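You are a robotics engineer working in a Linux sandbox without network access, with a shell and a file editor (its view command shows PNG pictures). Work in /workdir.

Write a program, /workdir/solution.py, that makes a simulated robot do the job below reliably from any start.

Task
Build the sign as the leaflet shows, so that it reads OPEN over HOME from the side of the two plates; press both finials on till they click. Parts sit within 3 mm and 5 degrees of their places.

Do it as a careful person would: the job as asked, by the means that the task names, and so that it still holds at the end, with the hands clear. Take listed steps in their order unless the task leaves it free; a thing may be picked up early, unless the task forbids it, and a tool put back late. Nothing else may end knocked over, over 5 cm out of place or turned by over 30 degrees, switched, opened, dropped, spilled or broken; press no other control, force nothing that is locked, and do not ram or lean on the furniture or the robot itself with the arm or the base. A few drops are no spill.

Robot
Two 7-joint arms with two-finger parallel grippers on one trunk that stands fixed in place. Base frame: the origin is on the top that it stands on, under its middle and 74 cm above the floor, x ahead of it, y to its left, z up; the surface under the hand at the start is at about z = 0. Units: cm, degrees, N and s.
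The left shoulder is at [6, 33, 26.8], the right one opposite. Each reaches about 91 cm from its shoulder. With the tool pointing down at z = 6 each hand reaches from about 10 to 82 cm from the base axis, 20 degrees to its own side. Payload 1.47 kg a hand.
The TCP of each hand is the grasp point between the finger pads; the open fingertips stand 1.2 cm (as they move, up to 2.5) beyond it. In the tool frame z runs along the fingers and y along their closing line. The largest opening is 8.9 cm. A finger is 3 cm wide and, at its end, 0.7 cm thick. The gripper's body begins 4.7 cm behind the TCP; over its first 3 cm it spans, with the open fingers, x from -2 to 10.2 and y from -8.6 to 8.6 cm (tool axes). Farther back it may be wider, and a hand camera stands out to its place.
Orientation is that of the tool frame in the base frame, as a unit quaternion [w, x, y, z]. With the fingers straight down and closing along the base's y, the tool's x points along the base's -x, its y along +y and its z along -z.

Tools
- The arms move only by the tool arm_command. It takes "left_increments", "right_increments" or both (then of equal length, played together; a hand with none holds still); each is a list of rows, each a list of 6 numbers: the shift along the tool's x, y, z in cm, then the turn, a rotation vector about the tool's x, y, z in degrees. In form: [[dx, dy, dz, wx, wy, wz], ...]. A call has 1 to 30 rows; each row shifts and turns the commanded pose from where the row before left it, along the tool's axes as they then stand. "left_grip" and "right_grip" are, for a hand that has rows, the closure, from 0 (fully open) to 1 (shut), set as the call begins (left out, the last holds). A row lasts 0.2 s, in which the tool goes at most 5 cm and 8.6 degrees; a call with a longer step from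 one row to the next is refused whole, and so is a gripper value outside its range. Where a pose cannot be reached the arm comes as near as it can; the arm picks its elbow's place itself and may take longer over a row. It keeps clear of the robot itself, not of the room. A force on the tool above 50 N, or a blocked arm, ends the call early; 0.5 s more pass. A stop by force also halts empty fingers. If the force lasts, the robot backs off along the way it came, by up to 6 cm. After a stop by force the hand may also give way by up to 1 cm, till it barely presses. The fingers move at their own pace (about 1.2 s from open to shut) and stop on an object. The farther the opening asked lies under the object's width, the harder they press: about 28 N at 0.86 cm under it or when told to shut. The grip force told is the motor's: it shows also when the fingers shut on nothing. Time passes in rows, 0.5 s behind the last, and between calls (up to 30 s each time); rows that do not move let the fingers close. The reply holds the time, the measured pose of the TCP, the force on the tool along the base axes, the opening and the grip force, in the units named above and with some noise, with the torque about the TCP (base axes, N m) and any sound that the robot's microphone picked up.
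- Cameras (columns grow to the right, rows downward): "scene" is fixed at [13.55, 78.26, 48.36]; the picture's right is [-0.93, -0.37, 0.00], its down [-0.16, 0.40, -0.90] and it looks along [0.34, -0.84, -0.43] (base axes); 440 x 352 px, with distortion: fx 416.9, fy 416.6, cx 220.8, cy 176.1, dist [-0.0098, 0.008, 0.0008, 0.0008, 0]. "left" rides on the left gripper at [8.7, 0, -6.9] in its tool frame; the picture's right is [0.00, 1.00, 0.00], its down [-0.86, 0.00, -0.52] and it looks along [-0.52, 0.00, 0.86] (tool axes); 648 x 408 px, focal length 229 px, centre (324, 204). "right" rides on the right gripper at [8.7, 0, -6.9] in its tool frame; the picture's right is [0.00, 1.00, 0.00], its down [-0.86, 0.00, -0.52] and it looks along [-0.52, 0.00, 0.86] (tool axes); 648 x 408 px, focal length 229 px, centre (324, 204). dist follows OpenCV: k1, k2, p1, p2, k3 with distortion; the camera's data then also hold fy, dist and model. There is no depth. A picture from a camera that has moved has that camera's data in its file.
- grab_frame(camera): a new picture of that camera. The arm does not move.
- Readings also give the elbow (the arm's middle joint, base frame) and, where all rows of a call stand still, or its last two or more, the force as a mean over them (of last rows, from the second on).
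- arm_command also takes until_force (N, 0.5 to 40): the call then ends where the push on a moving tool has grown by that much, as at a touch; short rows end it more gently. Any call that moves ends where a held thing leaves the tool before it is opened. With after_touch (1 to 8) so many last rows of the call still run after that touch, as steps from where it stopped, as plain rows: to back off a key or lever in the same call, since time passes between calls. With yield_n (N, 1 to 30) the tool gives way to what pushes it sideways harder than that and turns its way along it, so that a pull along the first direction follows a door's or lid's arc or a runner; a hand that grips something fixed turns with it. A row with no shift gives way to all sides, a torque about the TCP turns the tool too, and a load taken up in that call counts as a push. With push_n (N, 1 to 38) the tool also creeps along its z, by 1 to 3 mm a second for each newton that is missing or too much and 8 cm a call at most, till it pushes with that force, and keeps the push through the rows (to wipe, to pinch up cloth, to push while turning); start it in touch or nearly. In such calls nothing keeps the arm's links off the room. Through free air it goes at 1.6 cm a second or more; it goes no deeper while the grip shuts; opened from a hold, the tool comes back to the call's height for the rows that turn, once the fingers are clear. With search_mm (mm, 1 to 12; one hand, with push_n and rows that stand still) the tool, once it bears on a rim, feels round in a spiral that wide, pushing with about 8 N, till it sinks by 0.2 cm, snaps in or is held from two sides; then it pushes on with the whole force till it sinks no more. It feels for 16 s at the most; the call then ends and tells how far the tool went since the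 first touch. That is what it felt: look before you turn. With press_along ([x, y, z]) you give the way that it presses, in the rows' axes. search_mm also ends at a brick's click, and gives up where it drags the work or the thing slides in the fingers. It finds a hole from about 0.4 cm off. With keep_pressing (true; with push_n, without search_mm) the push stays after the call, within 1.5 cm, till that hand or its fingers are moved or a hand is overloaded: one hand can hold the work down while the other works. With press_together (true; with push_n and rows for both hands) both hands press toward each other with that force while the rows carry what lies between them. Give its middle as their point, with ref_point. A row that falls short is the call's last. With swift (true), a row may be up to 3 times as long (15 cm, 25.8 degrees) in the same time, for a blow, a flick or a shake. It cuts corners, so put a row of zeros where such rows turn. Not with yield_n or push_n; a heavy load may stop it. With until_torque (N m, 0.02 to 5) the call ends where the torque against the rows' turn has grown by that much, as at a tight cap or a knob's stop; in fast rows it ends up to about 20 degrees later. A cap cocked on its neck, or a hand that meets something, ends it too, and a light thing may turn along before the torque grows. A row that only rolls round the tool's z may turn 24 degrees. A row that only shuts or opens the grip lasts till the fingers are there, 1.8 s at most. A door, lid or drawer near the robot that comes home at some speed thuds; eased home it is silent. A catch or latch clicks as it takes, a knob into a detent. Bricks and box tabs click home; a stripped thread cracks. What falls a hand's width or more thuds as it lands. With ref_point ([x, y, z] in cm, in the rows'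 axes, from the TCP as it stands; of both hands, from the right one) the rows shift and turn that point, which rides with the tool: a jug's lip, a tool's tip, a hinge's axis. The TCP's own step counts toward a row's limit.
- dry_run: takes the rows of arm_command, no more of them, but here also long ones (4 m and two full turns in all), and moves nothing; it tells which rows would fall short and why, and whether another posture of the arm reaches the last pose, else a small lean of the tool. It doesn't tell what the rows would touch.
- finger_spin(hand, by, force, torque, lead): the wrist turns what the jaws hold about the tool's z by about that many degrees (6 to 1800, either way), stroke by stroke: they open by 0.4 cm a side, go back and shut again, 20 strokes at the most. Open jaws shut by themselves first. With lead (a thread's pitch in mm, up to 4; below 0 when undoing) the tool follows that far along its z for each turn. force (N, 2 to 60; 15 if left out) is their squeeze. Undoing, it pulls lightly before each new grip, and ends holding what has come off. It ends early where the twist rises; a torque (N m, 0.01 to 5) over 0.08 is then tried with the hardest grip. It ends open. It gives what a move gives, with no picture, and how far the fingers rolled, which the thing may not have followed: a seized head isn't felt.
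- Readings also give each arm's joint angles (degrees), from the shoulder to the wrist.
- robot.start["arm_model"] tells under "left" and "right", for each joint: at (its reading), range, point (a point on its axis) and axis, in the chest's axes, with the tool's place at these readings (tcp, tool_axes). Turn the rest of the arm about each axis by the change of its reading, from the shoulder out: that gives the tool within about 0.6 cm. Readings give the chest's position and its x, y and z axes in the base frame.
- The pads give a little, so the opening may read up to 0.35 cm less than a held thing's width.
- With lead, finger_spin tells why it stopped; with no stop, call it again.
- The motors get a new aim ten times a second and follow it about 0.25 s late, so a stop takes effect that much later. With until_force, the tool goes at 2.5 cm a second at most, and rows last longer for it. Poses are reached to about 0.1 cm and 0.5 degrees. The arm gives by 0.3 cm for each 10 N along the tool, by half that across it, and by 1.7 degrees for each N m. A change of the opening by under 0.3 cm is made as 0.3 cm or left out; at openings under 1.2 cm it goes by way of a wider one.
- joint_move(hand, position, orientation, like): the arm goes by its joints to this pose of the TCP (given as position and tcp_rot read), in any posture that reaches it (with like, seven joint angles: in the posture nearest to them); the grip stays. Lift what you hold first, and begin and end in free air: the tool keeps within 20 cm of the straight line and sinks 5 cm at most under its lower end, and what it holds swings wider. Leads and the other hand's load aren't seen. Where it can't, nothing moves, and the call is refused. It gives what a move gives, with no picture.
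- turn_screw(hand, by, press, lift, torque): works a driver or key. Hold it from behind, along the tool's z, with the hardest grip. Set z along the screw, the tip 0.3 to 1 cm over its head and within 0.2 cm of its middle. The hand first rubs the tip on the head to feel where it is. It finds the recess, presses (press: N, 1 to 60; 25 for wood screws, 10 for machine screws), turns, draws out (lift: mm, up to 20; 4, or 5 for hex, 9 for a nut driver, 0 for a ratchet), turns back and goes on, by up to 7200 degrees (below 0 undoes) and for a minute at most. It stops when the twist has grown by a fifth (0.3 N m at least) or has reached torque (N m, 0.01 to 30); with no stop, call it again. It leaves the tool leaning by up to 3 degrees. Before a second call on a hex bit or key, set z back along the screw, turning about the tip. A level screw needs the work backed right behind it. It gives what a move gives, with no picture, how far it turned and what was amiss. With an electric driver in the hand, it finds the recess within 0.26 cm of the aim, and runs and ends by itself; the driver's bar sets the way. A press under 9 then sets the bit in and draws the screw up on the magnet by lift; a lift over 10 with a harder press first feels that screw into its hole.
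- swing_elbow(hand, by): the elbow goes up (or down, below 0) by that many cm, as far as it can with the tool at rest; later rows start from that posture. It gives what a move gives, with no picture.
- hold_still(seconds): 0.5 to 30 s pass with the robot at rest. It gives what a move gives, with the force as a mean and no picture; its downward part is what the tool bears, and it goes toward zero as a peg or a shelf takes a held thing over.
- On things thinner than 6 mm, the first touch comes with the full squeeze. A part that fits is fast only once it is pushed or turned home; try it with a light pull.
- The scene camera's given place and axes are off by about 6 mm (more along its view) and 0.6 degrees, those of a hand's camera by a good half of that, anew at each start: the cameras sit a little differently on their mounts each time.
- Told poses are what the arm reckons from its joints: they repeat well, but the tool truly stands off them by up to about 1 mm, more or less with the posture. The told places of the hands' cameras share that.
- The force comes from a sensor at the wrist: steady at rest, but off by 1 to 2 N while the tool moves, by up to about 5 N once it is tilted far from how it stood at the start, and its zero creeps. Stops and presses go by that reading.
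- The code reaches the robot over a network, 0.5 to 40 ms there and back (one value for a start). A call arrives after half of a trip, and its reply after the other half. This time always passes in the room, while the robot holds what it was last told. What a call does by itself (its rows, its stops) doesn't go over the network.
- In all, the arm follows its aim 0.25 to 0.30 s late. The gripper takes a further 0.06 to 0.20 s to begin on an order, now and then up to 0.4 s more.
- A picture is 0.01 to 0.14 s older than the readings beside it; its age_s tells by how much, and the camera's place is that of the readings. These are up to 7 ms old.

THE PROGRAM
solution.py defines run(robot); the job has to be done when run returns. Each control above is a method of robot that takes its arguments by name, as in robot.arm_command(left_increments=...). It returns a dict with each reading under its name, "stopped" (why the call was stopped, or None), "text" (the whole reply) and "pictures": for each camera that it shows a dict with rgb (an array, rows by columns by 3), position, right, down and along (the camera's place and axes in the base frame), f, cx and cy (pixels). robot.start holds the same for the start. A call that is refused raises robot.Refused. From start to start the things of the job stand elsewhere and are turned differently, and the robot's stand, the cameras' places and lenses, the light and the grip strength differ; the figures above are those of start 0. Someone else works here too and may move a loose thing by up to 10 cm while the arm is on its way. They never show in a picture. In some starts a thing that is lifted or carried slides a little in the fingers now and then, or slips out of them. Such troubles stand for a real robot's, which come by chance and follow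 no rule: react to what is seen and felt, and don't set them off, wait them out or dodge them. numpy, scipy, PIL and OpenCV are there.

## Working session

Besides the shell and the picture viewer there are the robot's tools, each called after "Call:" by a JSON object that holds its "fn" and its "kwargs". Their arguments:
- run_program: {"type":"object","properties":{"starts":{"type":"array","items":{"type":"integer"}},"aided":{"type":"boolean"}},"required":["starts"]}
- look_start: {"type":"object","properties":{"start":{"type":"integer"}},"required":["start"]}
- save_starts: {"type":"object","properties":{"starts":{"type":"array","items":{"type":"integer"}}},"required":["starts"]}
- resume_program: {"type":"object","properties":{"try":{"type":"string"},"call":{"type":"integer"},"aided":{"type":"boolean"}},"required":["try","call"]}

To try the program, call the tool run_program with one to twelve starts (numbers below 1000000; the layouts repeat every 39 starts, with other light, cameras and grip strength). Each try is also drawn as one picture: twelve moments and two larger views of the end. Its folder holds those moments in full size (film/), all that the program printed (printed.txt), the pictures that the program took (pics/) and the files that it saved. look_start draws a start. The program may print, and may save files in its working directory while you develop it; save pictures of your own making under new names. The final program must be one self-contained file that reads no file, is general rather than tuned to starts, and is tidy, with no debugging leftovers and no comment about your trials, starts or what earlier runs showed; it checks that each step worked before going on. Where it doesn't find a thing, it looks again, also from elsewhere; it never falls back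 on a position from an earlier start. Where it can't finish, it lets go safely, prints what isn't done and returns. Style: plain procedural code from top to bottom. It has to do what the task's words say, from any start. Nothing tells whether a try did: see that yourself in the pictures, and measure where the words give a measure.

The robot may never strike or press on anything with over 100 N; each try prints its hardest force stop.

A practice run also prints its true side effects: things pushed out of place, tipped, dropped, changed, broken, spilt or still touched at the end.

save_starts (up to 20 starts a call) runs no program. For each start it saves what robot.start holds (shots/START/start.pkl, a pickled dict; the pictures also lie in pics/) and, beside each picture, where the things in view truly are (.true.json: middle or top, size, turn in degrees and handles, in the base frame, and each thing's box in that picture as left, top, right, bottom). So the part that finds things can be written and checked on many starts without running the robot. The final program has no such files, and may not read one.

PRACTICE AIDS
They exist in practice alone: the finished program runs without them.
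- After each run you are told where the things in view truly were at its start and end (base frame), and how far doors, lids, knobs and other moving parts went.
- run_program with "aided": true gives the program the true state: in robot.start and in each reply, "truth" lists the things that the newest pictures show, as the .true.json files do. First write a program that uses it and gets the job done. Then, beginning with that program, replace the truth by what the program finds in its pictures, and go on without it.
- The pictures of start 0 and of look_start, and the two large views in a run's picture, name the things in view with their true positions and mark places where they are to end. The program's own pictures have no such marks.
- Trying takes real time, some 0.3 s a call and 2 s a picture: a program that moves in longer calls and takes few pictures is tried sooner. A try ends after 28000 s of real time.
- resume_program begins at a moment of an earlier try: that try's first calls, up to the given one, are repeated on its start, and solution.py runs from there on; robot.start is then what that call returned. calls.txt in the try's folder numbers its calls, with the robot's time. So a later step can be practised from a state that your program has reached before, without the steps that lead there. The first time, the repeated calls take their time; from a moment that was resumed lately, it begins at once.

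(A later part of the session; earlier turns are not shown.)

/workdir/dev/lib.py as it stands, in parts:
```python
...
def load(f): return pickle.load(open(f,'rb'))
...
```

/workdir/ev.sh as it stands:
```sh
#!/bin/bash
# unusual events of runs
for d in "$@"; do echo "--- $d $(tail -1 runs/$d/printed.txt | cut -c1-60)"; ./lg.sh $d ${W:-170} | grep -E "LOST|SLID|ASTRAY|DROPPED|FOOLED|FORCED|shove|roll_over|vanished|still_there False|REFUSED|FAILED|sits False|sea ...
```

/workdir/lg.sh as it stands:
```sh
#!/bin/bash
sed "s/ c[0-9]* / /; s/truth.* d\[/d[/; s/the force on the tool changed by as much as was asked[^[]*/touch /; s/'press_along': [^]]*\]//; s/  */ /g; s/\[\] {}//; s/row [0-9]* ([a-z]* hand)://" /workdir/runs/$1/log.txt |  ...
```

Call:
{"fn": "run_program", "kwargs": {"starts": [111,1,3,4,5,7,8,10,12,13]}}

```text
start 111: the program ran to its end; ended at 1100 s after 633 calls; force stops 0; side effects: none; picture: runs/045_start111/film.png
truly, at the start (base frame, cm): sign plinth middle [39.0, -3.0, 1.5], turned -90.0 degrees; letter rail middle [28.8, -13.1, 1.1], turned -91.0 degrees; block letter middle [50.8, 3.5, 3.4], turned -54.0 degrees; block letter middle [18.6, 3.8, 3.4], turned 2.0 degrees; block letter middle [27.5, 37.3, 3.4], turned -19.0 degrees; block letter middle [29.4, 29.8, 3.4], turned 173.0 degrees; block letter middle [27.9, 19.6, 3.4], turned 112.0 degrees; block letter middle [40.9, 30.0, 3.4], turned 63.0 degrees; block letter middle [33.8, 35.2, 3.4], turned -29.0 degrees; block letter middle [62.9, 23.5, 3.4], turned 96.0 degrees; sign post middle [38.6, -31.0, 0.9], turned 117.0 degrees; sign post middle [49.7, -30.1, 0.9], turned 114.0 degrees; day plate middle [10.6, -13.6, 1.8], turned -78.0 degrees;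 time plate middle [20.0, -9.1, 1.8], turned 11.0 degrees; ball finial middle [52.2, -12.9, 1.3], turned 122.0 degrees; ball finial middle [52.1, -20.0, 1.3], turned 5.0 degrees
truly, at the end (base frame, cm): sign plinth middle [39.0, -3.0, 1.5], turned -90.0 degrees; letter rail middle [40.6, -3.0, 11.9], turned 90.0 degrees; block letter middle [40.6, 6.3, 4.8], turned 90.0 degrees; block letter middle [40.6, 6.3, 14.8], turned 90.0 degrees; block letter middle [40.6, -6.1, 4.8], turned -90.0 degrees; block letter middle [40.6, -12.3, 4.8], turned -90.0 degrees; block letter middle [40.6, 0.1, 4.8], turned -90.0 degrees; block letter middle [40.6, 0.1, 14.8], turned -90.0 degrees; block letter middle [40.6, -6.1, 14.8], turned -90.0 degrees; block letter middle [40.6, -12.3, 14.8], turned -90.0 degrees; sign post middle [40.6, -18.0, 7.9], turned 90.0 degrees; sign post middle [40.6, 12.0, 7.9], turned 0.0 degrees; day plate middle [35.4, 1.5, 3.2], turned 90.0 degrees; time plate middle [35.4, -10.0, 3.2], turned 90.0 degrees; ball finial middle [40.6, 12.0, 14.8], turned 73.0 degrees; ball finial middle [40.6, -18.0, 14.8], turned -165.0 degrees
{} The sign is built.

start 1: the program ran to its end; ended at 554 s after 272 calls; force stops 0; side effects: none; picture: runs/045_start1/film.png
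truly, at the start (base frame, cm): sign plinth middle [39.1, -16.3, 1.5], turned 93.0 degrees; letter rail middle [27.1, -11.6, 1.1], turned -92.0 degrees; block letter middle [15.4, -10.0, 3.4], turned 47.0 degrees; block letter middle [44.2, 16.7, 3.4], turned 83.0 degrees; block letter middle [34.5, 28.2, 3.4], turned -112.0 degrees; block letter middle [55.6, 15.4, 3.4], turned -157.0 degrees; block letter middle [53.7, 26.7, 3.4], turned 86.0 degrees; block letter middle [23.3, 11.6, 3.4], turned -84.0 degrees; block letter middle [37.2, 11.0, 3.4], turned 81.0 degrees; block letter middle [23.9, 18.0, 3.4], turned -32.0 degrees; sign post middle [39.1, -44.2, 0.9], turned 93.0 degrees; sign post middle [49.5, -39.2, 0.9], turned 89.0 degrees; day plate middle [21.0, -27.9, 1.8], turned 81.0 degrees; time plate middle [29.4, -47.7, 1.8], turned 12.0 degrees; ball finial middle [18.6, -41.0, 1.3], turned -111.0 degrees; ball finial middle [59.0, -40.5, 1.3], turned -172.0 degrees
truly, at the end (base frame, cm): sign plinth middle [39.1, -16.3, 1.5], turned 93.0 degrees; letter rail middle [37.5, -16.5, 11.9], turned -87.0 degrees; block letter middle [15.4, -10.0, 3.4], turned 47.0 degrees; block letter middle [44.2, 16.7, 3.4], turned 83.0 degrees; block letter middle [34.5, 28.2, 3.4], turned -112.0 degrees; block letter middle [55.6, 15.4, 3.4], turned -157.0 degrees; block letter middle [53.7, 26.7, 3.4], turned 86.0 degrees; block letter middle [23.3, 11.6, 3.4], turned -84.0 degrees; block letter middle [37.2, 11.0, 3.4], turned 81.0 degrees; block letter middle [23.9, 18.0, 3.4], turned -32.0 degrees; sign post middle [36.6, -1.4, 7.9], turned -177.0 degrees; sign post middle [38.3, -31.4, 7.9], turned -87.0 degrees; day plate middle [21.0, -27.9, 1.8],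 turned 81.0 degrees; time plate middle [29.4, -47.7, 1.8], turned 12.0 degrees; ball finial middle [36.6, -1.4, 14.8], turned 49.0 degrees; ball finial middle [38.3, -31.4, 14.8], turned -41.0 degrees
{'only': [5, 6, 7, 8, 9], 'tilt': [(125, 165), (110,)]} The sign is built.

start 3: the program ran to its end; ended at 702 s after 366 calls; force stops 0; side effects: none; picture: runs/045_start3/film.png
truly, at the start (base frame, cm): sign plinth middle [31.7, 1.1, 1.5], turned -89.0 degrees; letter rail middle [16.4, -3.8, 1.1], turned 105.0 degrees; block letter middle [14.0, 24.2, 3.4], turned 106.0 degrees; block letter middle [20.8, 20.7, 3.4], turned -82.0 degrees; block letter middle [47.9, 40.7, 3.4], turned 109.0 degrees; block letter middle [44.4, 12.8, 3.4], turned -19.0 degrees; block letter middle [26.4, 27.0, 3.4], turned -57.0 degrees; block letter middle [46.7, 28.9, 3.4], turned 167.0 degrees; block letter middle [24.2, 41.0, 3.4], turned 23.0 degrees; block letter middle [40.4, 34.6, 3.4], turned 100.0 degrees; sign post middle [31.8, -28.2, 0.9], turned 78.0 degrees; sign post middle [40.0, -26.7, 0.9], turned 82.0 degrees; day plate middle [52.1, -31.7, 1.8], turned -143.0 degrees; time plate middle [45.2, 0.9, 1.8], turned 126.0 degrees; ball finial middle [47.0, -22.6, 1.3], turned -178.0 degrees; ball finial middle [21.4, -24.2, 1.3], turned -34.0 degrees
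truly, at the end (base frame, cm): sign plinth middle [31.7, 1.1, 1.5], turned -89.0 degrees; letter rail middle [33.4, 1.2, 11.9], turned -89.0 degrees; block letter middle [14.0, 24.2, 3.4], turned 106.0 degrees; block letter middle [20.8, 20.7, 3.4], turned -82.0 degrees; block letter middle [47.9, 40.7, 3.4], turned 109.0 degrees; block letter middle [44.4, 12.8, 3.4], turned -19.0 degrees; block letter middle [26.4, 27.0, 3.4], turned -57.0 degrees; block letter middle [46.7, 28.9, 3.4], turned 167.0 degrees; block letter middle [24.2, 41.0, 3.4], turned 23.0 degrees; block letter middle [40.4, 34.6, 3.4], turned 100.0 degrees; sign post middle [33.5, -13.9, 7.9], turned -90.0 degrees; sign post middle [33.1, 16.2, 7.9], turned 91.0 degrees; day plate middle [52.1, -31.7, 1.8], turned -143.0 degrees; time plate middle [45.2, 0.9, 1.8], turned 126.0 degrees; ball finial middle [33.1, 16.2, 14.8], turned 106.0 degrees; ball finial middle [33.6, -13.9, 14.7], turned 162.0 degrees
{'only': [5, 6, 7, 8, 9], 'tilt': [(125, 180), (140,)]} The sign is built.

start 4: the program ran to its end; ended at 421 s after 229 calls; force stops 0; side effects: none; picture: runs/045_start4/film.png
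truly, at the start (base frame, cm): sign plinth middle [39.1, -2.0, 1.5], turned -89.0 degrees; letter rail middle [13.3, -7.6, 1.1], turned 93.0 degrees; block letter middle [50.4, -7.4, 3.4], turned 175.0 degrees; block letter middle [30.8, 34.1, 3.4], turned 42.0 degrees; block letter middle [22.8, 5.1, 3.4], turned -48.0 degrees; block letter middle [14.5, 15.0, 3.4], turned -113.0 degrees; block letter middle [51.0, 8.8, 3.4], turned -91.0 degrees; block letter middle [31.6, 20.2, 3.4], turned 41.0 degrees; block letter middle [20.6, 35.7, 3.4], turned -139.0 degrees; block letter middle [27.5, -11.2, 3.4], turned -16.0 degrees; sign post middle [39.3, -32.8, 0.9], turned 92.0 degrees; sign post middle [50.1, -34.1, 0.9], turned 104.0 degrees; day plate middle [34.0, -34.8, 1.8], turned 86.0 degrees; time plate middle [26.5, -28.7, 1.8], turned 64.0 degrees; ball finial middle [49.3, -14.7, 1.3], turned 122.0 degrees; ball finial middle [62.4, -37.6, 1.3], turned 122.0 degrees
truly, at the end (base frame, cm): sign plinth middle [39.1, -2.0, 1.5], turned -89.0 degrees; letter rail middle [40.7, -2.0, 11.9], turned 91.0 degrees; block letter middle [50.4, -7.4, 3.4], turned 175.0 degrees; block letter middle [30.8, 34.1, 3.4], turned 42.0 degrees; block letter middle [22.8, 5.1, 3.4], turned -48.0 degrees; block letter middle [14.5, 15.0, 3.4], turned -113.0 degrees; block letter middle [51.0, 8.8, 3.4], turned -91.0 degrees; block letter middle [31.6, 20.2, 3.4], turned 41.0 degrees; block letter middle [20.6, 35.7, 3.4], turned -139.0 degrees; block letter middle [27.5, -11.2, 3.4], turned -16.0 degrees; sign post middle [40.5, 13.0, 7.9], turned 1.0 degrees; sign post middle [40.8, -17.0, 7.9], turned 91.0 degrees; day plate middle [34.0, -34.8, 1.8], turned 86.0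 degrees; time plate middle [26.5, -28.7, 1.8], turned 64.0 degrees; ball finial middle [40.8, -17.0, 14.8], turned -56.0 degrees; ball finial middle [40.5, 13.0, 14.8], turned -164.0 degrees
{'only': [5, 6, 7, 8, 9], 'tilt': [(135,), (125, 155)]} The sign is built.

start 5: the program ran to its end; ended at 483 s after 268 calls; force stops 0; side effects: none; picture: runs/045_start5/film.png
truly, at the start (base frame, cm): sign plinth middle [33.7, -2.2, 1.5], turned -94.0 degrees; letter rail middle [46.3, -10.2, 1.1], turned -92.0 degrees; block letter middle [44.5, 13.9, 3.4], turned -102.0 degrees; block letter middle [54.8, 31.1, 3.4], turned -67.0 degrees; block letter middle [39.1, 22.3, 3.4], turned 142.0 degrees; block letter middle [20.2, 18.5, 3.4], turned -105.0 degrees; block letter middle [7.7, 5.1, 3.4], turned 113.0 degrees; block letter middle [18.1, 5.3, 3.4], turned -176.0 degrees; block letter middle [34.1, 32.7, 3.4], turned 105.0 degrees; block letter middle [20.5, 27.2, 3.4], turned 17.0 degrees; sign post middle [26.8, -34.0, 0.9], turned 99.0 degrees; sign post middle [33.0, -33.7, 0.9], turned 86.0 degrees; day plate middle [8.9, -18.9, 1.8], turned 85.0 degrees; time plate middle [21.5, -9.5, 1.8], turned -44.0 degrees; ball finial middle [47.2, -39.0, 1.3], turned -18.0 degrees; ball finial middle [49.2, -32.8, 1.3], turned -135.0 degrees
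truly, at the end (base frame, cm): sign plinth middle [33.7, -2.2, 1.5], turned -94.0 degrees; letter rail middle [35.3, -2.3, 11.9], turned -94.0 degrees; block letter middle [44.5, 13.9, 3.4], turned -102.0 degrees; block letter middle [54.8, 31.1, 3.4], turned -67.0 degrees; block letter middle [39.1, 22.3, 3.4], turned 142.0 degrees; block letter middle [20.2, 18.5, 3.4], turned -105.0 degrees; block letter middle [7.7, 5.1, 3.4], turned 113.0 degrees; block letter middle [18.1, 5.3, 3.4], turned -176.0 degrees; block letter middle [34.1, 32.7, 3.4], turned 105.0 degrees; block letter middle [20.5, 27.2, 3.4], turned 17.0 degrees; sign post middle [34.2, -17.3, 7.9], turned 86.0 degrees; sign post middle [36.4, 12.6, 7.9], turned -4.0 degrees; day plate middle [8.9, -18.9, 1.8], turned 85.0 degrees; time plate middle [21.5, -9.5, 1.8], turned -44.0 degrees; ball finial middle [36.4, 12.7, 14.8], turned -169.0 degrees; ball finial middle [34.2, -17.4, 14.8], turned 131.0 degrees
{'only': [5, 6, 7, 8, 9], 'tilt': [(118,), (130, 175)]} The sign is built.

start 7: the program ran to its end; ended at 472 s after 257 calls; force stops 0; side effects: none; picture: runs/045_start7/film.png
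truly, at the start (base frame, cm): sign plinth middle [39.9, -11.1, 1.5], turned -92.0 degrees; letter rail middle [21.3, -9.1, 1.1], turned -90.0 degrees; block letter middle [29.9, 17.2, 3.4], turned 0.0 degrees; block letter middle [38.5, 19.1, 3.4], turned -32.0 degrees; block letter middle [27.1, 11.0, 3.4], turned 139.0 degrees; block letter middle [51.3, 11.3, 3.4], turned -92.0 degrees; block letter middle [26.6, 26.5, 3.4], turned 75.0 degrees; block letter middle [46.7, 21.7, 3.4], turned -71.0 degrees; block letter middle [67.3, 15.2, 3.4], turned -160.0 degrees; sign post middle [40.0, -38.5, 0.9], turned 90.0 degrees; sign post middle [47.3, -38.3, 0.9], turned 79.0 degrees; day plate middle [34.4, -37.0, 1.8], turned 96.0 degrees; time plate middle [19.1, -40.3, 1.8], turned -169.0 degrees; ball finial middle [57.1, -37.4, 1.3], turned -112.0 degrees; ball finial middle [50.6, -21.6, 1.3], turned 106.0 degrees; sign leaflet middle [64.4, -10.9, 13.3], turned -88.0 degrees
truly, at the end (base frame, cm): sign plinth middle [39.9, -11.1, 1.5], turned -92.0 degrees; letter rail middle [41.5, -11.2, 11.9], turned -92.0 degrees; block letter middle [29.9, 17.2, 3.4], turned 0.0 degrees; block letter middle [38.5, 19.1, 3.4], turned -32.0 degrees; block letter middle [27.1, 11.0, 3.4], turned 139.0 degrees; block letter middle [51.3, 11.3, 3.4], turned -92.0 degrees; block letter middle [26.6, 26.5, 3.4], turned 75.0 degrees; block letter middle [46.7, 21.7, 3.4], turned -71.0 degrees; sign post middle [41.0, -26.1, 7.9], turned 89.0 degrees; sign post middle [41.9, 3.8, 7.9], turned -2.0 degrees; day plate middle [34.4, -37.0, 1.8], turned 96.0 degrees; time plate middle [19.1, -40.3, 1.8], turned -169.0 degrees; ball finial middle [41.0, -26.1, 14.8], turned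 -46.0 degrees; ball finial middle [41.9, 3.8, 14.8], turned 133.0 degrees; lattice sleeve middle [35.5, -60.0, 7.5], turned -90.0 degrees; round bulb middle [31.0, 40.5, 3.8], turned -90.0 degrees
{'only': [5, 6, 7, 8, 9], 'drop': {'finial': 1}} The sign is built.

start 8: the program ran to its end; ended at 478 s after 264 calls; force stops 0; side effects: none; picture: runs/045_start8/film.png
truly, at the start (base frame, cm): sign plinth middle [43.8, 0.2, 1.5], turned -100.0 degrees; letter rail middle [23.7, -1.2, 1.1], turned -91.0 degrees; block letter middle [19.6, 35.1, 3.4], turned -74.0 degrees; block letter middle [19.7, 47.9, 3.4], turned -127.0 degrees; block letter middle [34.2, 24.2, 3.4], turned 130.0 degrees; block letter middle [7.8, 23.9, 3.4], turned -74.0 degrees; block letter middle [24.2, 28.3, 3.4], turned -12.0 degrees; block letter middle [35.9, 38.5, 3.4], turned -116.0 degrees; block letter middle [45.9, 29.5, 3.4], turned 8.0 degrees; block letter middle [45.9, 38.0, 3.4], turned -62.0 degrees; sign post middle [41.8, -28.3, 0.9], turned 97.0 degrees; sign post middle [50.9, -28.1, 0.9], turned 85.0 degrees; day plate middle [30.2, -29.9, 1.8], turned -96.0 degrees; time plate middle [10.7, -16.7, 1.8], turned 170.0 degrees; ball finial middle [65.0, -33.0, 1.3], turned -126.0 degrees; ball finial middle [24.4, -21.8, 1.3], turned -128.0 degrees
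truly, at the end (base frame, cm): sign plinth middle [43.8, 0.2, 1.5], turned -100.0 degrees; letter rail middle [45.4, -0.2, 11.9], turned -100.0 degrees; block letter middle [19.6, 35.1, 3.4], turned -74.0 degrees; block letter middle [19.7, 47.9, 3.4], turned -127.0 degrees; block letter middle [34.2, 24.2, 3.4], turned 130.0 degrees; block letter middle [7.8, 23.9, 3.4], turned -74.0 degrees; block letter middle [24.2, 28.3, 3.4], turned -12.0 degrees; block letter middle [35.9, 38.5, 3.4], turned -116.0 degrees; block letter middle [45.9, 29.5, 3.4], turned 8.0 degrees; block letter middle [45.9, 38.0, 3.4], turned -62.0 degrees; sign post middle [42.7, -14.9, 7.9], turned -10.0 degrees; sign post middle [48.0, 14.6, 7.9], turned -10.0 degrees; day plate middle [30.2, -29.9, 1.8], turned -96.0 degrees; ball finial middle [42.7, -14.9, 14.8], turned 154.0 degrees; ball finial middle [48.0, 14.6, 14.8], turned -115.0 degrees; lattice sleeve middle [35.5, -50.0, 7.5], turned -90.0 degrees
{'only': [5, 6, 7, 8, 9], 'drop': {'finial': 1}} The sign is built.

start 10: the program ran to its end; ended at 1467 s after 472 calls; force stops 0; side effects: none; picture: runs/045_start10/film.png
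truly, at the start (base frame, cm): sign plinth middle [39.3, -10.8, 1.5], turned -86.0 degrees; letter rail middle [27.9, -8.1, 1.1], turned -90.0 degrees; block letter middle [51.1, -14.7, 3.4], turned 15.0 degrees; block letter middle [5.7, 18.8, 3.4], turned -126.0 degrees; block letter middle [28.5, 14.2, 3.4], turned 62.0 degrees; block letter middle [11.9, -2.3, 3.4], turned -4.0 degrees; block letter middle [50.5, 8.8, 3.4], turned -80.0 degrees; block letter middle [33.5, 32.2, 3.4], turned 43.0 degrees; block letter middle [62.9, 22.3, 3.4], turned 123.0 degrees; block letter middle [37.0, 17.3, 3.4], turned -40.0 degrees; sign post middle [39.6, -38.0, 0.9], turned 77.0 degrees; sign post middle [48.9, -39.2, 0.9], turned 70.0 degrees; day plate middle [22.2, -33.8, 1.8], turned 143.0 degrees; time plate middle [21.6, -11.4, 1.8], turned 46.0 degrees; ball finial middle [59.4, -35.6, 1.3], turned -138.0 degrees; ball finial middle [65.8, -38.4, 1.3], turned -39.0 degrees
truly, at the end (base frame, cm): sign plinth middle [39.3, -10.8, 1.5], turned -86.0 degrees; letter rail middle [27.9, -8.1, 1.1], turned -90.0 degrees; block letter middle [51.1, -14.7, 3.4], turned 15.0 degrees; block letter middle [5.7, 18.8, 3.4], turned -126.0 degrees; block letter middle [28.5, 14.2, 3.4], turned 62.0 degrees; block letter middle [11.9, -2.3, 3.4], turned -4.0 degrees; block letter middle [50.5, 8.8, 3.4], turned -80.0 degrees; block letter middle [33.5, 32.2, 3.4], turned 43.0 degrees; block letter middle [62.9, 22.3, 3.4], turned 123.0 degrees; block letter middle [37.0, 17.3, 3.4], turned -40.0 degrees; sign post middle [46.9, -35.5, 0.9], turned 77.0 degrees; sign post middle [48.9, -39.2, 0.9], turned 70.0 degrees; day plate middle [22.2, -33.8, 1.8], turned 143.0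 degrees; time plate middle [21.6, -11.4, 1.8], turned 46.0 degrees; ball finial middle [65.8, -38.4, 1.3], turned -39.0 degrees; sign leaflet middle [65.3, -10.0, 13.3], turned -91.0 degrees
{'only': [5, 6, 7, 8, 9], 'drop': {'finial': 1}} 2, in follow
    leg = next((leg for leg in legs[:3] if joint_move(hand, leg)), None)
  File "solution.py", line 1182, in <genexpr>
    leg = next((leg for leg in legs[:3] if joint_move(hand, leg)), None)
                                           ~~~~~~~~~~^^^^^^^^^^^
  File "solution.py", line 1161, in joint_move
    call("joint_move", hand=hand, position=pose[:3, 3].tolist(), orientation=[w, x, y, z], like=q.tolist())
    ~~~~^^^^^^^^^^^^^^^^^^^^^^^^^^^^^^^^^^^^^^^^^^^^^^^^^^^^^^^^^^^^^^^^^^^^^^^^^^^^^^^^^^^^^^^^^^^^^^^^^^^
  File "solution.py", line 1030, in call
    state["reading"] = getattr(state["robot"], control)(**arguments)
                       ~~~~~~~~~~~~~~~~~~~~~~~~~~~~~~~~^^^^^^^^^^^^^
  File "solution.py", line 2292, in g
    if state["reading"]["clock"] > CAP: raise TimeoutError("cap")
                                        ^^^^^^^^^^^^^^^^^^^^^^^^^
TimeoutError: cap

start 12: the program ran to its end; ended at 1452 s after 601 calls; force stops 0; side effects: none; picture: runs/045_start12/film.png
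truly, at the start (base frame, cm): sign plinth middle [37.0, -3.2, 1.5], turned -89.0 degrees; letter rail middle [26.2, -5.0, 1.1], turned -90.0 degrees; block letter middle [47.0, 27.7, 3.4], turned -150.0 degrees; block letter middle [25.9, 20.8, 3.4], turned 176.0 degrees; block letter middle [41.0, 28.2, 3.4], turned -74.0 degrees; block letter middle [38.1, 21.2, 3.4], turned -102.0 degrees; block letter middle [18.9, 25.7, 3.4], turned 65.0 degrees; block letter middle [31.9, 28.6, 3.4], turned 56.0 degrees; block letter middle [48.0, 8.0, 3.4], turned -104.0 degrees; block letter middle [15.3, 19.1, 3.4], turned 138.0 degrees; sign post middle [50.8, -26.1, 0.9], turned 102.0 degrees; sign post middle [46.1, -29.9, 0.9], turned 90.0 degrees; day plate middle [18.5, -9.7, 1.8], turned -68.0 degrees; time plate middle [39.6, -29.1, 1.8], turned -180.0 degrees; ball finial middle [20.6, -26.1, 1.3], turned 57.0 degrees; ball finial middle [52.0, -37.5, 1.3], turned -158.0 degrees
truly, at the end (base frame, cm): sign plinth middle [37.0, -3.2, 1.5], turned -89.0 degrees; letter rail middle [38.7, -3.3, 11.9], turned -89.0 degrees; block letter middle [47.0, 27.7, 3.4], turned -150.0 degrees; block letter middle [24.1, -2.0, 3.4], turned 120.0 degrees; block letter middle [41.0, 28.2, 3.4], turned -74.0 degrees; block letter middle [38.1, 21.2, 3.4], turned -102.0 degrees; block letter middle [18.9, 25.7, 3.4], turned 65.0 degrees; block letter middle [31.9, 28.6, 3.4], turned 56.0 degrees; block letter middle [48.0, 8.0, 3.4], turned -104.0 degrees; block letter middle [15.3, 19.1, 3.4], turned 138.0 degrees; sign post middle [38.3, 11.8, 7.9], turned 1.0 degrees; sign post middle [38.9, -18.2, 7.9], turned 91.0 degrees; day plate middle [18.5, -9.7, 1.8], turned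 -68.0 degrees; time plate middle [46.0, 34.0, 1.8], turned 0.0 degrees; ball finial middle [27.8, 11.8, 1.3], turned 10.0 degrees; ball finial middle [28.6, 8.1, 1.3], turned 13.0 degrees
{'only': [5, 6, 7, 8, 9], 'seatdrop': {'finial': 1}} = f(*a, **k)
  File "solution.py", line 1953, in shove
    withdraw(hand)
    ~~~~~~~~^^^^^^
  File "solution.py", line 1237, in withdraw
    return glide(hand, max(choices, key=lambda choice: choice[0])[1], 1.5)
  File "solution.py", line 1066, in glide
    ran = play(hand, rows_between(start, goal, step), **options)
  File "solution.py", line 1052, in play
    if call("arm_command", **{hand + "_increments": rows[i:i + 30]}, **options)["stopped"]:
       ~~~~^^^^^^^^^^^^^^^^^^^^^^^^^^^^^^^^^^^^^^^^^^^^^^^^^^^^^^^^^^^^^^^^^^^^
  File "solution.py", line 1030, in call
    state["reading"] = getattr(state["robot"], control)(**arguments)
                       ~~~~~~~~~~~~~~~~~~~~~~~~~~~~~~~~^^^^^^^^^^^^^
  File "solution.py", line 2292, in g
    if state["reading"]["clock"] > CAP: raise TimeoutError("cap")
                                        ^^^^^^^^^^^^^^^^^^^^^^^^^
TimeoutError: cap

start 13: the program ran to its end; ended at 834 s after 405 calls; force stops 0; side effects: none; picture: runs/045_start13/film.png
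truly, at the start (base frame, cm): sign plinth middle [39.0, -13.0, 1.5], turned -90.0 degrees; letter rail middle [27.3, -8.5, 1.1], turned -90.0 degrees; block letter middle [49.3, -11.5, 3.4], turned -130.0 degrees; block letter middle [17.8, 6.5, 3.4], turned -15.0 degrees; block letter middle [36.5, 12.1, 3.4], turned -94.0 degrees; block letter middle [49.8, 9.2, 3.4], turned 103.0 degrees; block letter middle [41.5, 17.7, 3.4], turned 39.0 degrees; block letter middle [15.9, -8.7, 3.4], turned 155.0 degrees; block letter middle [49.8, 18.4, 3.4], turned 96.0 degrees; block letter middle [34.4, 20.7, 3.4], turned -22.0 degrees; sign post middle [39.0, -42.5, 0.9], turned 89.0 degrees; sign post middle [52.9, -42.3, 0.9], turned 100.0 degrees; day plate middle [21.0, -19.5, 1.8], turned 111.0 degrees; time plate middle [51.1, -19.4, 1.8], turned 96.0 degrees; ball finial middle [26.8, -47.1, 1.3], turned -116.0 degrees; ball finial middle [25.9, -37.5, 1.3], turned 99.0 degrees
truly, at the end (base frame, cm): sign plinth middle [39.0, -13.0, 1.5], turned -90.0 degrees; letter rail middle [40.6, -12.9, 11.9], turned 90.0 degrees; block letter middle [49.3, -11.5, 3.4], turned -130.0 degrees; block letter middle [17.8, 6.5, 3.4], turned -15.0 degrees; block letter middle [36.4, 12.1, 3.4], turned -90.0 degrees; block letter middle [49.8, 9.2, 3.4], turned 103.0 degrees; block letter middle [41.5, 17.8, 3.4], turned 39.0 degrees; block letter middle [15.9, -8.7, 3.4], turned 155.0 degrees; block letter middle [49.8, 18.4, 3.4], turned 96.0 degrees; block letter middle [34.5, 20.9, 3.4], turned -19.0 degrees; sign post middle [40.6, -28.0, 7.9], turned -90.0 degrees; sign post middle [40.6, 2.0, 7.9], turned 90.0 degrees; day plate middle [21.0, -19.5, 1.8], turned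 111.0 degrees; time plate middle [51.1, -19.4, 1.8], turned 96.0 degrees; ball finial middle [37.5, 2.6, 4.3], turned 67.0 degrees; ball finial middle [40.6, 2.0, 14.8], turned 165.0 degrees
{'only': [5, 6, 7, 8, 9], 'seatdrop': {'finial': 1}} Not done: finial, O, P, E, N, day, time
```

```bash
cd /workdir; ./lg.sh 045_start10 190 | grep -v "arm_command" | head -70
```

```text
0 t0 find_plinth (True, '[ 38.61 -11.36 0. ][ -0. -0. -86.2]')
27 t39 find_sign True
27 t39 calibrate [ 39.31 -10.7 0. ][ -0. -0. -85.7][0.36 0.46 0.12][-0.1 0.5 -0.3] [-0.06 0.21 -0.72][-0.2 0.1 0.2]
27 t39 locate 14v m0 rail[27.9 -8. -0. ]0.94/3393
27 t39 locate 14v m0 day[ 22.3 -33.8 0. ]0.90/1974
27 t39 locate 14v m0 time[ 21.6 -11.3 0. ]0.82/1630
27 t39 locate 14v m0 post[ 41.1 -31.5 0.9]0.81/478 post[ 51.2 -32.9 0.9]0.82/445
27 t39 locate 14v m0 finial[ 58.3 -36.6 1.2]0.53/94 finial[ 67.3 -39.2 1.2]0.78/182
30 t68 locate 15v m0 finial[ 58.3 -36.5 1.2]0.63/128
30 t68 locate 15v m0 H[ 51.2 -14.5 0. ]0.48/114 O[50.4 8.8 0. ]0.61/133 M[28.4 14.2 -0. ]0.62/152 E[11.9 -2.3 0. ]0.61/189 O[ 5.6 18.8 0. ]0.57/271 P[33.4 32.3 -0. ]0.67/241 E[62.9 22.5 0. ]
34 t102 locate 16v m0 N[37. 17.4 -0. ]0.62/257
34 t102 === STEP 5 post
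34 t102 plan_carry post right cost 5.5 grip [-2.29 0. 6.42][155.9 0. 90. ] out [0. 0. 8.]
34 t102 plan_carry post right cost 6.7 grip [-2.17 0. 6.18][142.8 0. 109.6] out [0. 0. 8.]
41 t139 still_there True post 0.82 [ 41.02 -31.63 0.9 ] 
43 t140 still_there False post 0.05 [ 41.02 -31.63 0.9 ] 
53 t156 locate 4v m0 post[ 48.4 -29.1 0.9]0.79/528
53 t156 find_again ['post'] True near [ 39.7 -37.86 0.9 ] fallen 0
53 t156 take post False
53 t156 plan_carry post none
53 t156 plan_carry post none
53 t156 stopovers up [-1. 0. 0.] 23 3.3
53 t156 plan_carry post none
53 t156 plan_carry post none
53 t156 move_over post False
53 t156 plan_carry post none
53 t156 move_over post False
53 t156 clear_round post False
69 t219 locate 4v m1 post[ 48.4 -29.1 0.9][ 78. 63. -78.]0.79/1763
73 t228 locate 5v m1 post[ 48.4 -29.1 0.9][ 78. 63. -78.]0.79/667
73 t228 find_again ['post'] True near [ 38.66 -41.04 0.5 ] fallen 1
73 t228 shove post True
73 t228 free_up post True
73 t228 plan_carry post none
73 t228 plan_carry post none
73 t228 stopovers up [-1. 0. 0.] 23 3.3
73 t228 plan_carry post none
73 t228 plan_carry post none
73 t228 move_over post False
73 t228 plan_carry post none
73 t228 move_over post False
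73 t228 clear_round post False
90 t292 locate 4v m1 post[ 48.4 -29.1 0.9][ 79. 63. -79.]0.79/1760
93 t299 locate 5v m1 post[ 48.4 -29.1 0.9][ 78. 63. -78.]0.79/649
93 t299 find_again ['post'] True near [ 38.67 -41.06 0.5 ] fallen 1
93 t299 shove post True
93 t299 free_up post True
93 t299 plan_carry post none
93 t299 plan_carry post none
93 t299 stopovers up [-1. 0. 0.] 23 3.3
93 t299 plan_carry post none
93 t299 plan_carry post none
93 t299 move_over post False
93 t299 plan_carry post none
93 t299 move_over post False
93 t299 clear_round post False
110 t359 locate 4v m1 post[ 48.4 -29.1 0.9][ 78. 63. -78.]0.79/1766
114 t368 locate 5v m1 post[ 48.4 -29.1 0.9][ 78. 63. -78.]0.79/664
114 t368 find_again ['post'] True near [ 38.66 -41.05 0.5 ] fallen 1
114 t368 shove post True
114 t368 free_up post True
114 t368 plan_carry post none
114 t368 plan_carry post none
114 t368 stopovers up [-1. 0. 0.] 23 3.3
114 t368 plan_carry post none
114 t368 plan_carry post none
114 t368 move_over post False
114 t368 plan_carry post none
114 t368 move_over post False
114 t368 clear_round post False
```

```bash
cd /workdir && ./lg.sh 045_start10 190 | sed -n '/^53 t156 clear_round/,/^73 t228 shove/p'; sed -n 54,64p runs/045_start10/calls.txt; grep -A12 -E "^#5[5-9] " runs/045_start10/texts.txt | grep -E "^#|topped|short|right_position" | cut -c1-220; cat src/f_move.py
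```

```text
53 t156 clear_round post False
57 t193 arm_command r {'until_force': 4} stop: None [51.38, -32.08, 5.23] F [0.6, 0.2, 0.7] gap 0.0 
69 t219 locate 4v m1 post[ 48.4 -29.1 0.9][ 78. 63. -78.]0.79/1763
73 t228 locate 5v m1 post[ 48.4 -29.1 0.9][ 78. 63. -78.]0.79/667
73 t228 find_again ['post'] True near [ 38.66 -41.04 0.5 ] fallen 1
73 t228 shove post True
54 187.8 s arm_command
55 191.9 s joint_move
56 193.3 s joint_move
57 195.6 s arm_command
58 200.8 s arm_command
59 202.4 s arm_command
60 205.9 s arm_command
61 207.4 s joint_move
62 209.5 s joint_move
63 209.5 s grab_frame
64 211.9 s joint_move
#55 joint_move
right_position: [51.47, -32.14, 21.96]
#56 joint_move
right_position: [51.48, -32.19, 9.23]
#57 arm_command
right_position: [51.38, -32.08, 5.23]
#58 arm_command
right_position: [42.08, -38.44, 5.27]
#59 arm_command
right_position: [42.05, -38.46, 12.29]


# ---------------------------------------------------------------- moving

PARK = np.array([-50.0, -35, 0, 120, 0, 95, -40])
FULL_GAP = 8.88


def call(control, **arguments):
    state["reading"] = getattr(state["robot"], control)(**arguments)
    state["clicks"] += any(sound in str(state["reading"].get("heard")) for sound in ("snap", "click"))
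    return state["reading"]


def closure(gap):
    return float(np.interp(gap, (0, 1.81, 3.59, 5.27, FULL_GAP), (1, 0.8, 0.6, 0.4, 0)))


def rows_between(start, end, step, swing=8.0):
    """Rows that lead the tool along the straight line from one pose to another."""
    way, spin = end[:3, 3] - start[:3, 3], rotvec(inv(start) @ end)
    n = max(1, int(np.ceil(max(length(way) / step, length(spin) / swing))))
    return [[*map(float, (start @ turn(*spin * i / n))[:3, :3].T @ way / n), *map(float, spin / n)]
            for i in range(n)]


def play(hand, rows, gap=None, **options):
    """Plays rows; tells whether they all ran."""
    if gap is not None:
        options[hand + "_grip"] = closure(gap)
    for i in range(0, len(rows), 30):
        if call("arm_command", **{hand + "_increments": rows[i:i + 30]}, **options)["stopped"]:
            return False
    return True


def near(a, b, distance, angle):
    return length(a[:3, 3] - b[:3, 3]) < distance and length(rotvec(inv(a) @ b)) < angle


def glide(hand, goal, step, **options):
    """Moves the tool straight to a pose; tells whether it got there. Rows count from the pose
    that was last commanded, where that is known."""
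    aimed = moved(state["aimed"][hand], state["bias"][hand])
    start = aimed if near(aimed, tool(hand), 0.15, 0.7) else tool(hand)
    ran = play(hand, rows_between(start, goal, step), **options)
    state["aimed"][hand] = moved(goal if ran else tool(hand), -state["bias"][hand])
    return ran and near(tool(hand), goal, 0.5, 2.5)


def set_gap(hand, gap):
    if abs(gap_of(hand) - gap) > 0.2:
        play(hand, [[0.0] * 6], gap)


def room_at(hand, q, obstacles):
    """The room, up to 3 cm, that the arm and its load have in these postures."""
    poses, gap, load = chain(hand, q)[2], gap_of(hand), state["load"]
    room = np.minimum(arm_room(hand, q, gap, obstacles), 3.0)
    close = distances(placed(poses, hand_points(round(gap, 1))[0][::12]), obstacles).min(1) < 7
    if close.any():
        room[close] = np.minimum(room[close], hand_room(poses[close], gap, obstacles))
    if load and load["hand"] == hand:
        room = np.minimum(room, distances(placed(poses @ load["pose"], part_points(load["kind"])), obstacles).min(1))
    return room


def risk(hand, a, b, obstacles):
    """A cost of the straight line in joint space between two postures: inf where something is in the way."""
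    count = int(abs(b - a)[:6].max() / 1.8 + abs(b - a)[6] / 8) + 4
    shares = np.sin(np.linspace(0, np.pi / 2, count)) ** 2
    q, gone = a + np.outer(shares, b - a), shares * abs(b - a)[:6].max()
    room = room_at(hand, q, obstacles)
    if room.min() < min(0.3, room[0] - 0.05, room[-1] - 0.05):
        return np.inf
    spare = berth(hand, q[np.r_[0:count:3, -1]], gap_of(hand), reserved_for(hand))
    wanted = np.minimum(np.minimum(room[0] + gone / 10, room[-1] + (gone[-1] - gone) / 10), 2.8)
    return 8 * max(0, (wanted - room).max() - 0.3) + 3 * max(0, min(0, spare[0], spare[-1]) - spare.min() - 0.5)


def stepping_stones(hand, ends, obstacles):
    """Free postures above and on the robot's side of two others, and some high up between them."""
    stones = []
    for q, pose in zip(ends, chain(hand, ends)[2]):
        inward = unit((state["arm_model"][hand]["point"][0] - pose[:3, 3]) * (1, 1, 0))
        shifts = [max(height - pose[2, 3], 5) * UP + way * inward for height in (22, 29, 37) for way in (0, 10, 20)]
        shifts += [3 * UP, 6 * UP, 10 * UP, 3 * UP + 10 * inward, 3 * UP - 7 * pose[:3, 2]]
        found, arrived = converge(hand, np.array([moved(pose, by) for by in shifts]), np.tile(q, (len(shifts), 1)))
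        stones += [*found[arrived], np.r_[q[0], PARK[1:6], q[6]], np.r_[q[0], -10, 0, 115, 0, 75, q[6]]]
    pairs = np.array(stones)[state["dice"].integers(len(stones), size=(2, 16))]
    stones = np.r_[stones, pairs.mean(0) + state["dice"].normal(size=(16, 7)) * (15, 15, 10, 20, 20, 25, 40)]
    stones = stones[~np.tril(abs(stones[:, None] - stones).max(2) < 5, -1).any(1)]
    return stones[np.isfinite(awkwardness(hand, stones)) & (room_at(hand, stones, obstacles) > 2)
                  & (berth(hand, stones, gap_of(hand), reserved_for(hand)) > -1)]


def route(hand, end, refused):
    """The best postures by which to go to another, or None: high up with an empty hand, low with a
    load. Ways are checked as they are needed."""
    obstacles, ends = obstacles_for(hand) + [TABLE], np.array([joints(hand), end])
    stones = np.r_[ends, stepping_stones(hand, ends, obstacles)]
    costs = (abs(stones[:, None] - stones) / (45, 45, 45, 45, 60, 60, 90)).max(2) + 0.3
    heights = chain(hand, stones)[2][:, 2, 3]
    dislike = np.maximum(heights - 14, 0) / 6 if state["load"] else np.maximum(30 - heights, 0) / 15
    costs *= 1 + np.maximum(dislike[:, None], dislike)
    checked = np.zeros(costs.shape, bool)
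    for posture in refused:
        costs[0, abs(stones - posture).max(1) < 12] = np.inf
    while True:
        total, before = shortest_path(np.where(checked | (checked.sum() < 400), costs, np.inf), indices=0,
                                      return_predecessors=True)
        if not np.isfinite(total[1]):
            return None
        path = [1]
        while path[0]:
            path.insert(0, before[path[0]])
        unchecked = [(a, b) for a, b in zip(path, path[1:]) if not checked[a, b]]
        if not unchecked:
            return stones[path[1:]]
        for a, b in unchecked:
            extra = risk(hand, stones[a], stones[b], obstacles)
            costs[a, b], checked[a, b] = costs[a, b] + extra, True
            if extra > 1:
                break


def straight(hand, a, b):
    """Whether the tool goes fairly straight along a line in joint space. The robot picks its own way
    between two postures, so moves down among the parts are kept short."""
    path = chain(hand, np.linspace(a, b, 11))[2][:, :3, 3]
    chord = np.linspace(path[0], path[-1], 11)
    return (length(path - chord).max() < 14 and path[:, 2].min() > min(path[0, 2], path[-1, 2]) - 3.5
            and (abs(b - a).max() < 56 or path[:, 2].min() > 20))


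def joint_move(hand, q):
    """Asks for a move to a posture; tells whether the robot took it on."""
    pose = chain(hand, q)[2][0]
    x, y, z, w = Rotation.from_matrix(pose[:3, :3]).as_quat().tolist()
    try:
        call("joint_move", hand=hand, position=pose[:3, 3].tolist(), orientation=[w, x, y, z], like=q.tolist())
    except state["robot"].Refused:
        return False
    state["aimed"][hand] = pose
    return True


def trace(hand, q):
    """Leads the tool by rows along the path that a line in joint space gives it."""
    poses = chain(hand, np.linspace(joints(hand), q, int(abs(q - joints(hand)).max() / 6) + 2))[2]
    play(hand, [row for a, b in zip(poses, poses[1:]) for row in rows_between(a, b, 4.0)])
    state["aimed"][hand] = poses[-1]


def follow(hand, q):
    """Goes to a posture along the straight line in joint space, in legs as long as the robot takes.
    Tells whether it arrived, or gives None if a move was stopped."""
    for _ in range(12):
        start = joints(hand)
        legs = [start + (q - start) / count for count in (1, 2, 3, 5, 10, 20)]
        legs = [leg for leg in legs if straight(hand, start, leg)]
        leg = next((leg for leg in legs[:3] if joint_move(hand, leg)), None)
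        if leg is None:
            trace(hand, leg := legs[0])
        if state["reading"]["stopped"]:
            return None
        points, _, poses = chain(hand, [q, leg, joints(hand)])
        if length(points[1] - points[2]).max() > 9 or not near(poses[1], poses[2], 2, 6):
            return False
        if near(poses[0], poses[1], 0.01, 0.1):
            return True
    return False


def travel(hand, q):
    """Takes the arm to a posture through free air; tells whether it arrived."""
    if not state["load"] and room_at(hand, joints(hand)[None], obstacles_for(hand) + [TABLE])[0] < 0.5:
        withdraw(hand)
    refused = []
    while len(refused) < 3 and (stones := route(hand, q, refused)) is not None:
        for stone in stones:
            arrived = abs(stone - joints(hand)).max() < 0.5 or follow(hand, stone)
            if not arrived:
                break
        if arrived is not False:
            return bool(arrived)
        refused.append(stone)
    state["missed"].append((hand, q))
    return False


def parked(hand):
    return abs(joints(hand) - PARK)[:6].max() < 10


def park(hand):
    return parked(hand) or travel(hand, np.r_[PARK[:6], joints(hand)[6]])


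def go_to(hand, q, gap):
    """Parks the other arm and takes this one to a posture, with its fingers at this opening."""
    if not park(other(hand)):
        return False
    set_gap(hand, gap)
    return travel(hand, q)


def withdraw(hand, distance=7.0):
    """Draws the hand out from among the parts by the freest straight way."""
    start, obstacles, choices = tool(hand), obstacles_for(hand) + [TABLE], []
    for share in np.linspace(0, 1, 5):
        out = unit(share * UP - (1 - share) * start[:3, 2]) * distance
        poses = np.array([moved(start, k * out) for k in (0.1, 0.2, 0.35, 0.5, 0.75, 1)])
        q, arrived = converge(hand, poses, np.tile(joints(hand), (len(poses), 1)))
        room = np.minimum(hand_room(poses, gap_of(hand), obstacles), arm_room(hand, q, gap_of(hand), obstacles))
        choices.append((min(room.min(), 0.3) * 10 + room[-1] - 5 * (~arrived).sum(), poses[-1]))
    return glide(hand, max(choices, key=lambda choice: choice[0])[1], 1.5)


def look(hand):
    view = make_view(hand, state["robot"].grab_frame(camera=hand)["pictures"][hand], gap_of(hand))
    state["bias"][hand] = state["bias"][hand] + view["tool"][:3, 3] - tool(hand)[:3, 3]
    return view


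def viewpoint(point, azimuth, height, lean, turns):
    """The hand and posture from which a camera best sees a point from about this side."""
    options = np.array([(a, b, c) for a in turns for b in (0, 15, 30) for c in (0, 7, 14)], float)
    goals = np.array([shift(*point) @ turn(z=azimuth + a) @ turn(y=-lean - b) @ shift(z=height + c) @ DOWN
                      for a, b, c in options])
    penalties = np.c_[abs((options[:, 0] + 90) % 180 - 90), options[:, 1:]] @ (1 / 40, 1 / 20, 1 / 7)
    best = None, None, np.inf
    for hand in HANDS:
        obstacles = obstacles_for(hand, alone=True)
        blocking = [box for box in obstacles if distances(point[None], [box])[0] > 0.2]
        blocked = hidden((goals @ MOUNT)[:, :3, 3], point, blocking)
        room = np.where(hand_room(goals, FULL_GAP, obstacles + [TABLE]) > 2, 0, np.inf)
        q, cost = postures(hand, goals)
        q, cost = q.reshape(-1, 7), (cost + (penalties + 3 * blocked + room)[:, None]).ravel()
        q, cost = q[np.argsort(cost)[:60]], np.sort(cost)[:60]
        cost += np.where(arm_room(hand, q, FULL_GAP, obstacles + [TABLE]) > 2, 0, np.inf)
        cost += doubt(hand, q, FULL_GAP) + 0.5 * ((hand == "left") != (point[1] > 0))
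        if cost.min() < best[2]:
            best = hand, q[cost.argmin()], cost.min()
    return best[:2]


def visit(viewpoints):
    """Takes a picture from each of the viewpoints that can be reached."""
    views = []
    for hand in sorted(HANDS, key=parked):
        stops = [q for which, q in viewpoints if which == hand]
        while stops:
            if go_to(hand, stops.pop(np.argmin([abs(q - joints(hand)).max() for q in stops])), FULL_GAP):
                views.append(look(hand))
    return views
```

```bash
cd /workdir && W=150 X="zzz" ./ev.sh 045_start12 045_start13 | awk '{print}' | head -90; ./lg.sh 045_start13 170 | tail -22
```

```text
--- 045_start12 
27 t43 find_sign True
52 t104 move_over post False
76 t172 move_over time True
76 t172 clear_round post True
149 t306 arm_command r {'right_grip': 0.5916666666666666} stop: None [35.63, 11.65, 20.04] F [-0.6, 0.2, -0.2] gap 3.64 ['heard: thud'] {'heard': 'thu
150 t308 DROPPED at seat finial
150 t308 holding LOST finial gap 0.0 at [35.58 11.78 20.02]
168 t340 locate 5v m2 finial MISSING
199 t412 give_up_load None
221 t462 move_over finial True
236 t485 arm_command r {'right_grip': 0.5916666666666666} stop: None [36.37, 11.49, 20.22] F [-0.4, -0.2, 0.0] gap 3.64 ['heard: thud'] {'heard': 'thu
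237 t487 DROPPED at seat finial
237 t487 holding LOST finial gap 0.0 at [36.35 11.57 20.19]
251 t509 locate 4v m1 finial MISSING
251 t509 locate 4v m2 finial MISSING
277 t564 locate 16v m1 finial MISSING
277 t564 locate 16v m2 finial MISSING
305 t631 give_up_load None
305 t631 move_over finial False
323 t686 move_over O True
323 t686 clear_round finial True
323 t686 move_over finial False
323 t686 clear_round finial False
343 t740 shove finial True
343 t740 move_over finial False
343 t740 clear_round finial False
362 t799 shove finial True
362 t799 move_over finial False
362 t799 clear_round finial False
381 t851 shove finial True
381 t851 move_over finial False
381 t851 clear_round finial False
400 t902 shove finial True
400 t902 move_over finial False
400 t902 clear_round finial False
419 t954 shove finial True
419 t954 move_over finial False
419 t954 clear_round finial False
438 t1007 shove finial True
438 t1007 move_over finial False
438 t1007 clear_round finial False
458 t1059 shove finial True
458 t1059 move_over finial False
458 t1059 clear_round finial False
478 t1111 shove finial True
478 t1111 move_over finial False
478 t1111 clear_round finial False
498 t1164 shove finial True
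498 t1164 move_over finial False
498 t1164 clear_round finial False
518 t1216 shove finial True
518 t1216 move_over finial False
518 t1216 clear_round finial False
537 t1270 shove finial True
537 t1270 move_over finial False
537 t1270 clear_round finial False
556 t1322 shove finial True
556 t1322 move_over finial False
556 t1322 clear_round finial False
575 t1374 shove finial True
575 t1374 move_over finial False
575 t1374 clear_round finial False
595 t1427 shove finial True
595 t1427 move_over finial False
595 t1427 clear_round finial False
--- 045_start13 {'only': [5, 6, 7, 8, 9], 'seatdrop': {'finial': 1}} Not don
27 t42 find_sign True
47 t104 move_over post True
178 t357 DROPPED at seat finial
178 t357 holding LOST finial gap 0.0 at [41.02 4.4 20.72]
192 t380 locate 4v m1 finial MISSING
195 t400 locate 5v m2 finial MISSING
225 t461 locate 17v m1 finial MISSING
225 t461 locate 17v m2 finial MISSING
252 t513 locate 29v m1 finial MISSING
252 t513 locate 29v m2 finial MISSING
252 t513 give_up_load None
275 t572 move_over finial True
293 t599 arm_command r {'right_grip': 0.5916666666666666} stop: None [42.06, 4.34, 20.96] F [1.1, -0.9, 0.3] gap 3.64 ['heard: thud'] {'heard': 'thud'
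294 t602 DROPPED at seat finial
294 t602 holding LOST finial gap 0.0 at [42.13 4.49 20.93]
309 t630 locate 4v m1 finial[32.4 14.9 1.2][-72. 61. 78.]0.58/1264 finial MISSING
312 t640 locate 5v m1 finial[32.4 14.9 1.2][-72. 61. 78.]0.60/1356 finial MISSING
312 t640 give_up_load None
370 t744 locate 12v m1 finial MISSING
370 t744 locate 12v m2 finial MISSING
397 t799 locate 24v m1 finial MISSING
397 t799 locate 24v m2 finial MISSING
330 t674 arm_command l {'until_force': 5} stop: None [41.37, 3.25, 17.03] F [-1.8, 0.3, -0.9] gap 2.58 
331 t675 see_sign [-0. 0.03 -0.15][-0.1 0.1 -0. ]
332 t675 arm_command l {'until_force': 5} stop: None [41.37, 3.26, 16.81] F [-1.5, 0.5, -1.0] gap 2.58 
333 t676 arm_command l {'until_force': 8} stop:  touch [41.46, 3.23, 15.35] F [-1.7, 0.6, 0.6] gap 2.58 [] {'stopped in row 14 (left hand)': "the force on the tool change
333 t679 above [0.09 0. 0.16]
333 t679 feel_in True
334 t679 arm_command l {'until_force': 24} stop:  touch [41.44, 3.09, 14.7] F [-1.7, 0.3, 0.3] gap 2.58 ['heard: snap'] {'heard': 'snap', 'stopped in row 19 (left hand)':
337 t686 see_sign [-0.09 0.05 -0.01][0. 0.1 0.1]
337 t686 sits True finial 
337 t686 confirm finial True
337 t686 === STEP 9 finial
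370 t744 locate 12v m1 finial MISSING
370 t744 locate 12v m2 finial MISSING
397 t799 locate 24v m1 finial MISSING
397 t799 locate 24v m2 finial MISSING
403 t829 see_sign [ 0.03 -0.11 0.02][-0.2 0. -0.1]
403 t829 refit post 1.83
403 t829 refit post 1.91
403 t829 refit rail 1.91
403 t829 refit finial 1.91
403 t829 missing_from_sign []
405 t834 END
```

```bash
cd /workdir && python3 - <<'E'
import glob,json,cv2,numpy as np
def crops(R,c,t0,t1,n=6):
    fs=sorted(glob.glob(f'runs/{R}/pics/*.json'),key=lambda f:int(f.split('/')[-1].split('_')[0]))[3:]
    G=[l.split() for l in open(f'runs/{R}/calls.txt') if 'grab_frame' in l]
    o=[]
    for f,g in zip(fs,G):
        if not t0<=float(g[1])<=t1: continue
        p=json.load(open(f)); d=np.array(c)-p['position']; z=d@p['along']
        u=d@p['right']/z*p['f']+p['cx']; v=d@p['down']/z*p['f']+p['cy']
        if z>3 and 40<u<608 and 20<v<280: o.append((np.linalg.norm(d),f,int(u),int(v),g[1]))
    ims=[]
    for d,f,u,v,t in sorted(o)[:n]:
        im=np.pad(cv2.imread(f[:-4]+'png'),((60,60),(60,60),(0,0)))[v:v+120,u:u+120]; im=cv2.resize(im,None,fx=2,fy=2,interpolation=cv2.INTER_CUBIC); cv2.putText(im,R[-2:]+' t'+t,(4,14),0,0.45,(0,255,255),1); ims.append(im)
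    while len(ims)<n: ims.append(ims[0]*0)
    return np.concatenate(ims,1)
cv2.imwrite('view/p.png',np.concatenate([crops('045_start13',(37.5,2.6,4.3),360,520),crops('045_start12',(28.2,10,1.3),640,900),crops('045_start10',(47.9,-37.3,.9),140,400)],0))
E
```

```text
(no output)
```

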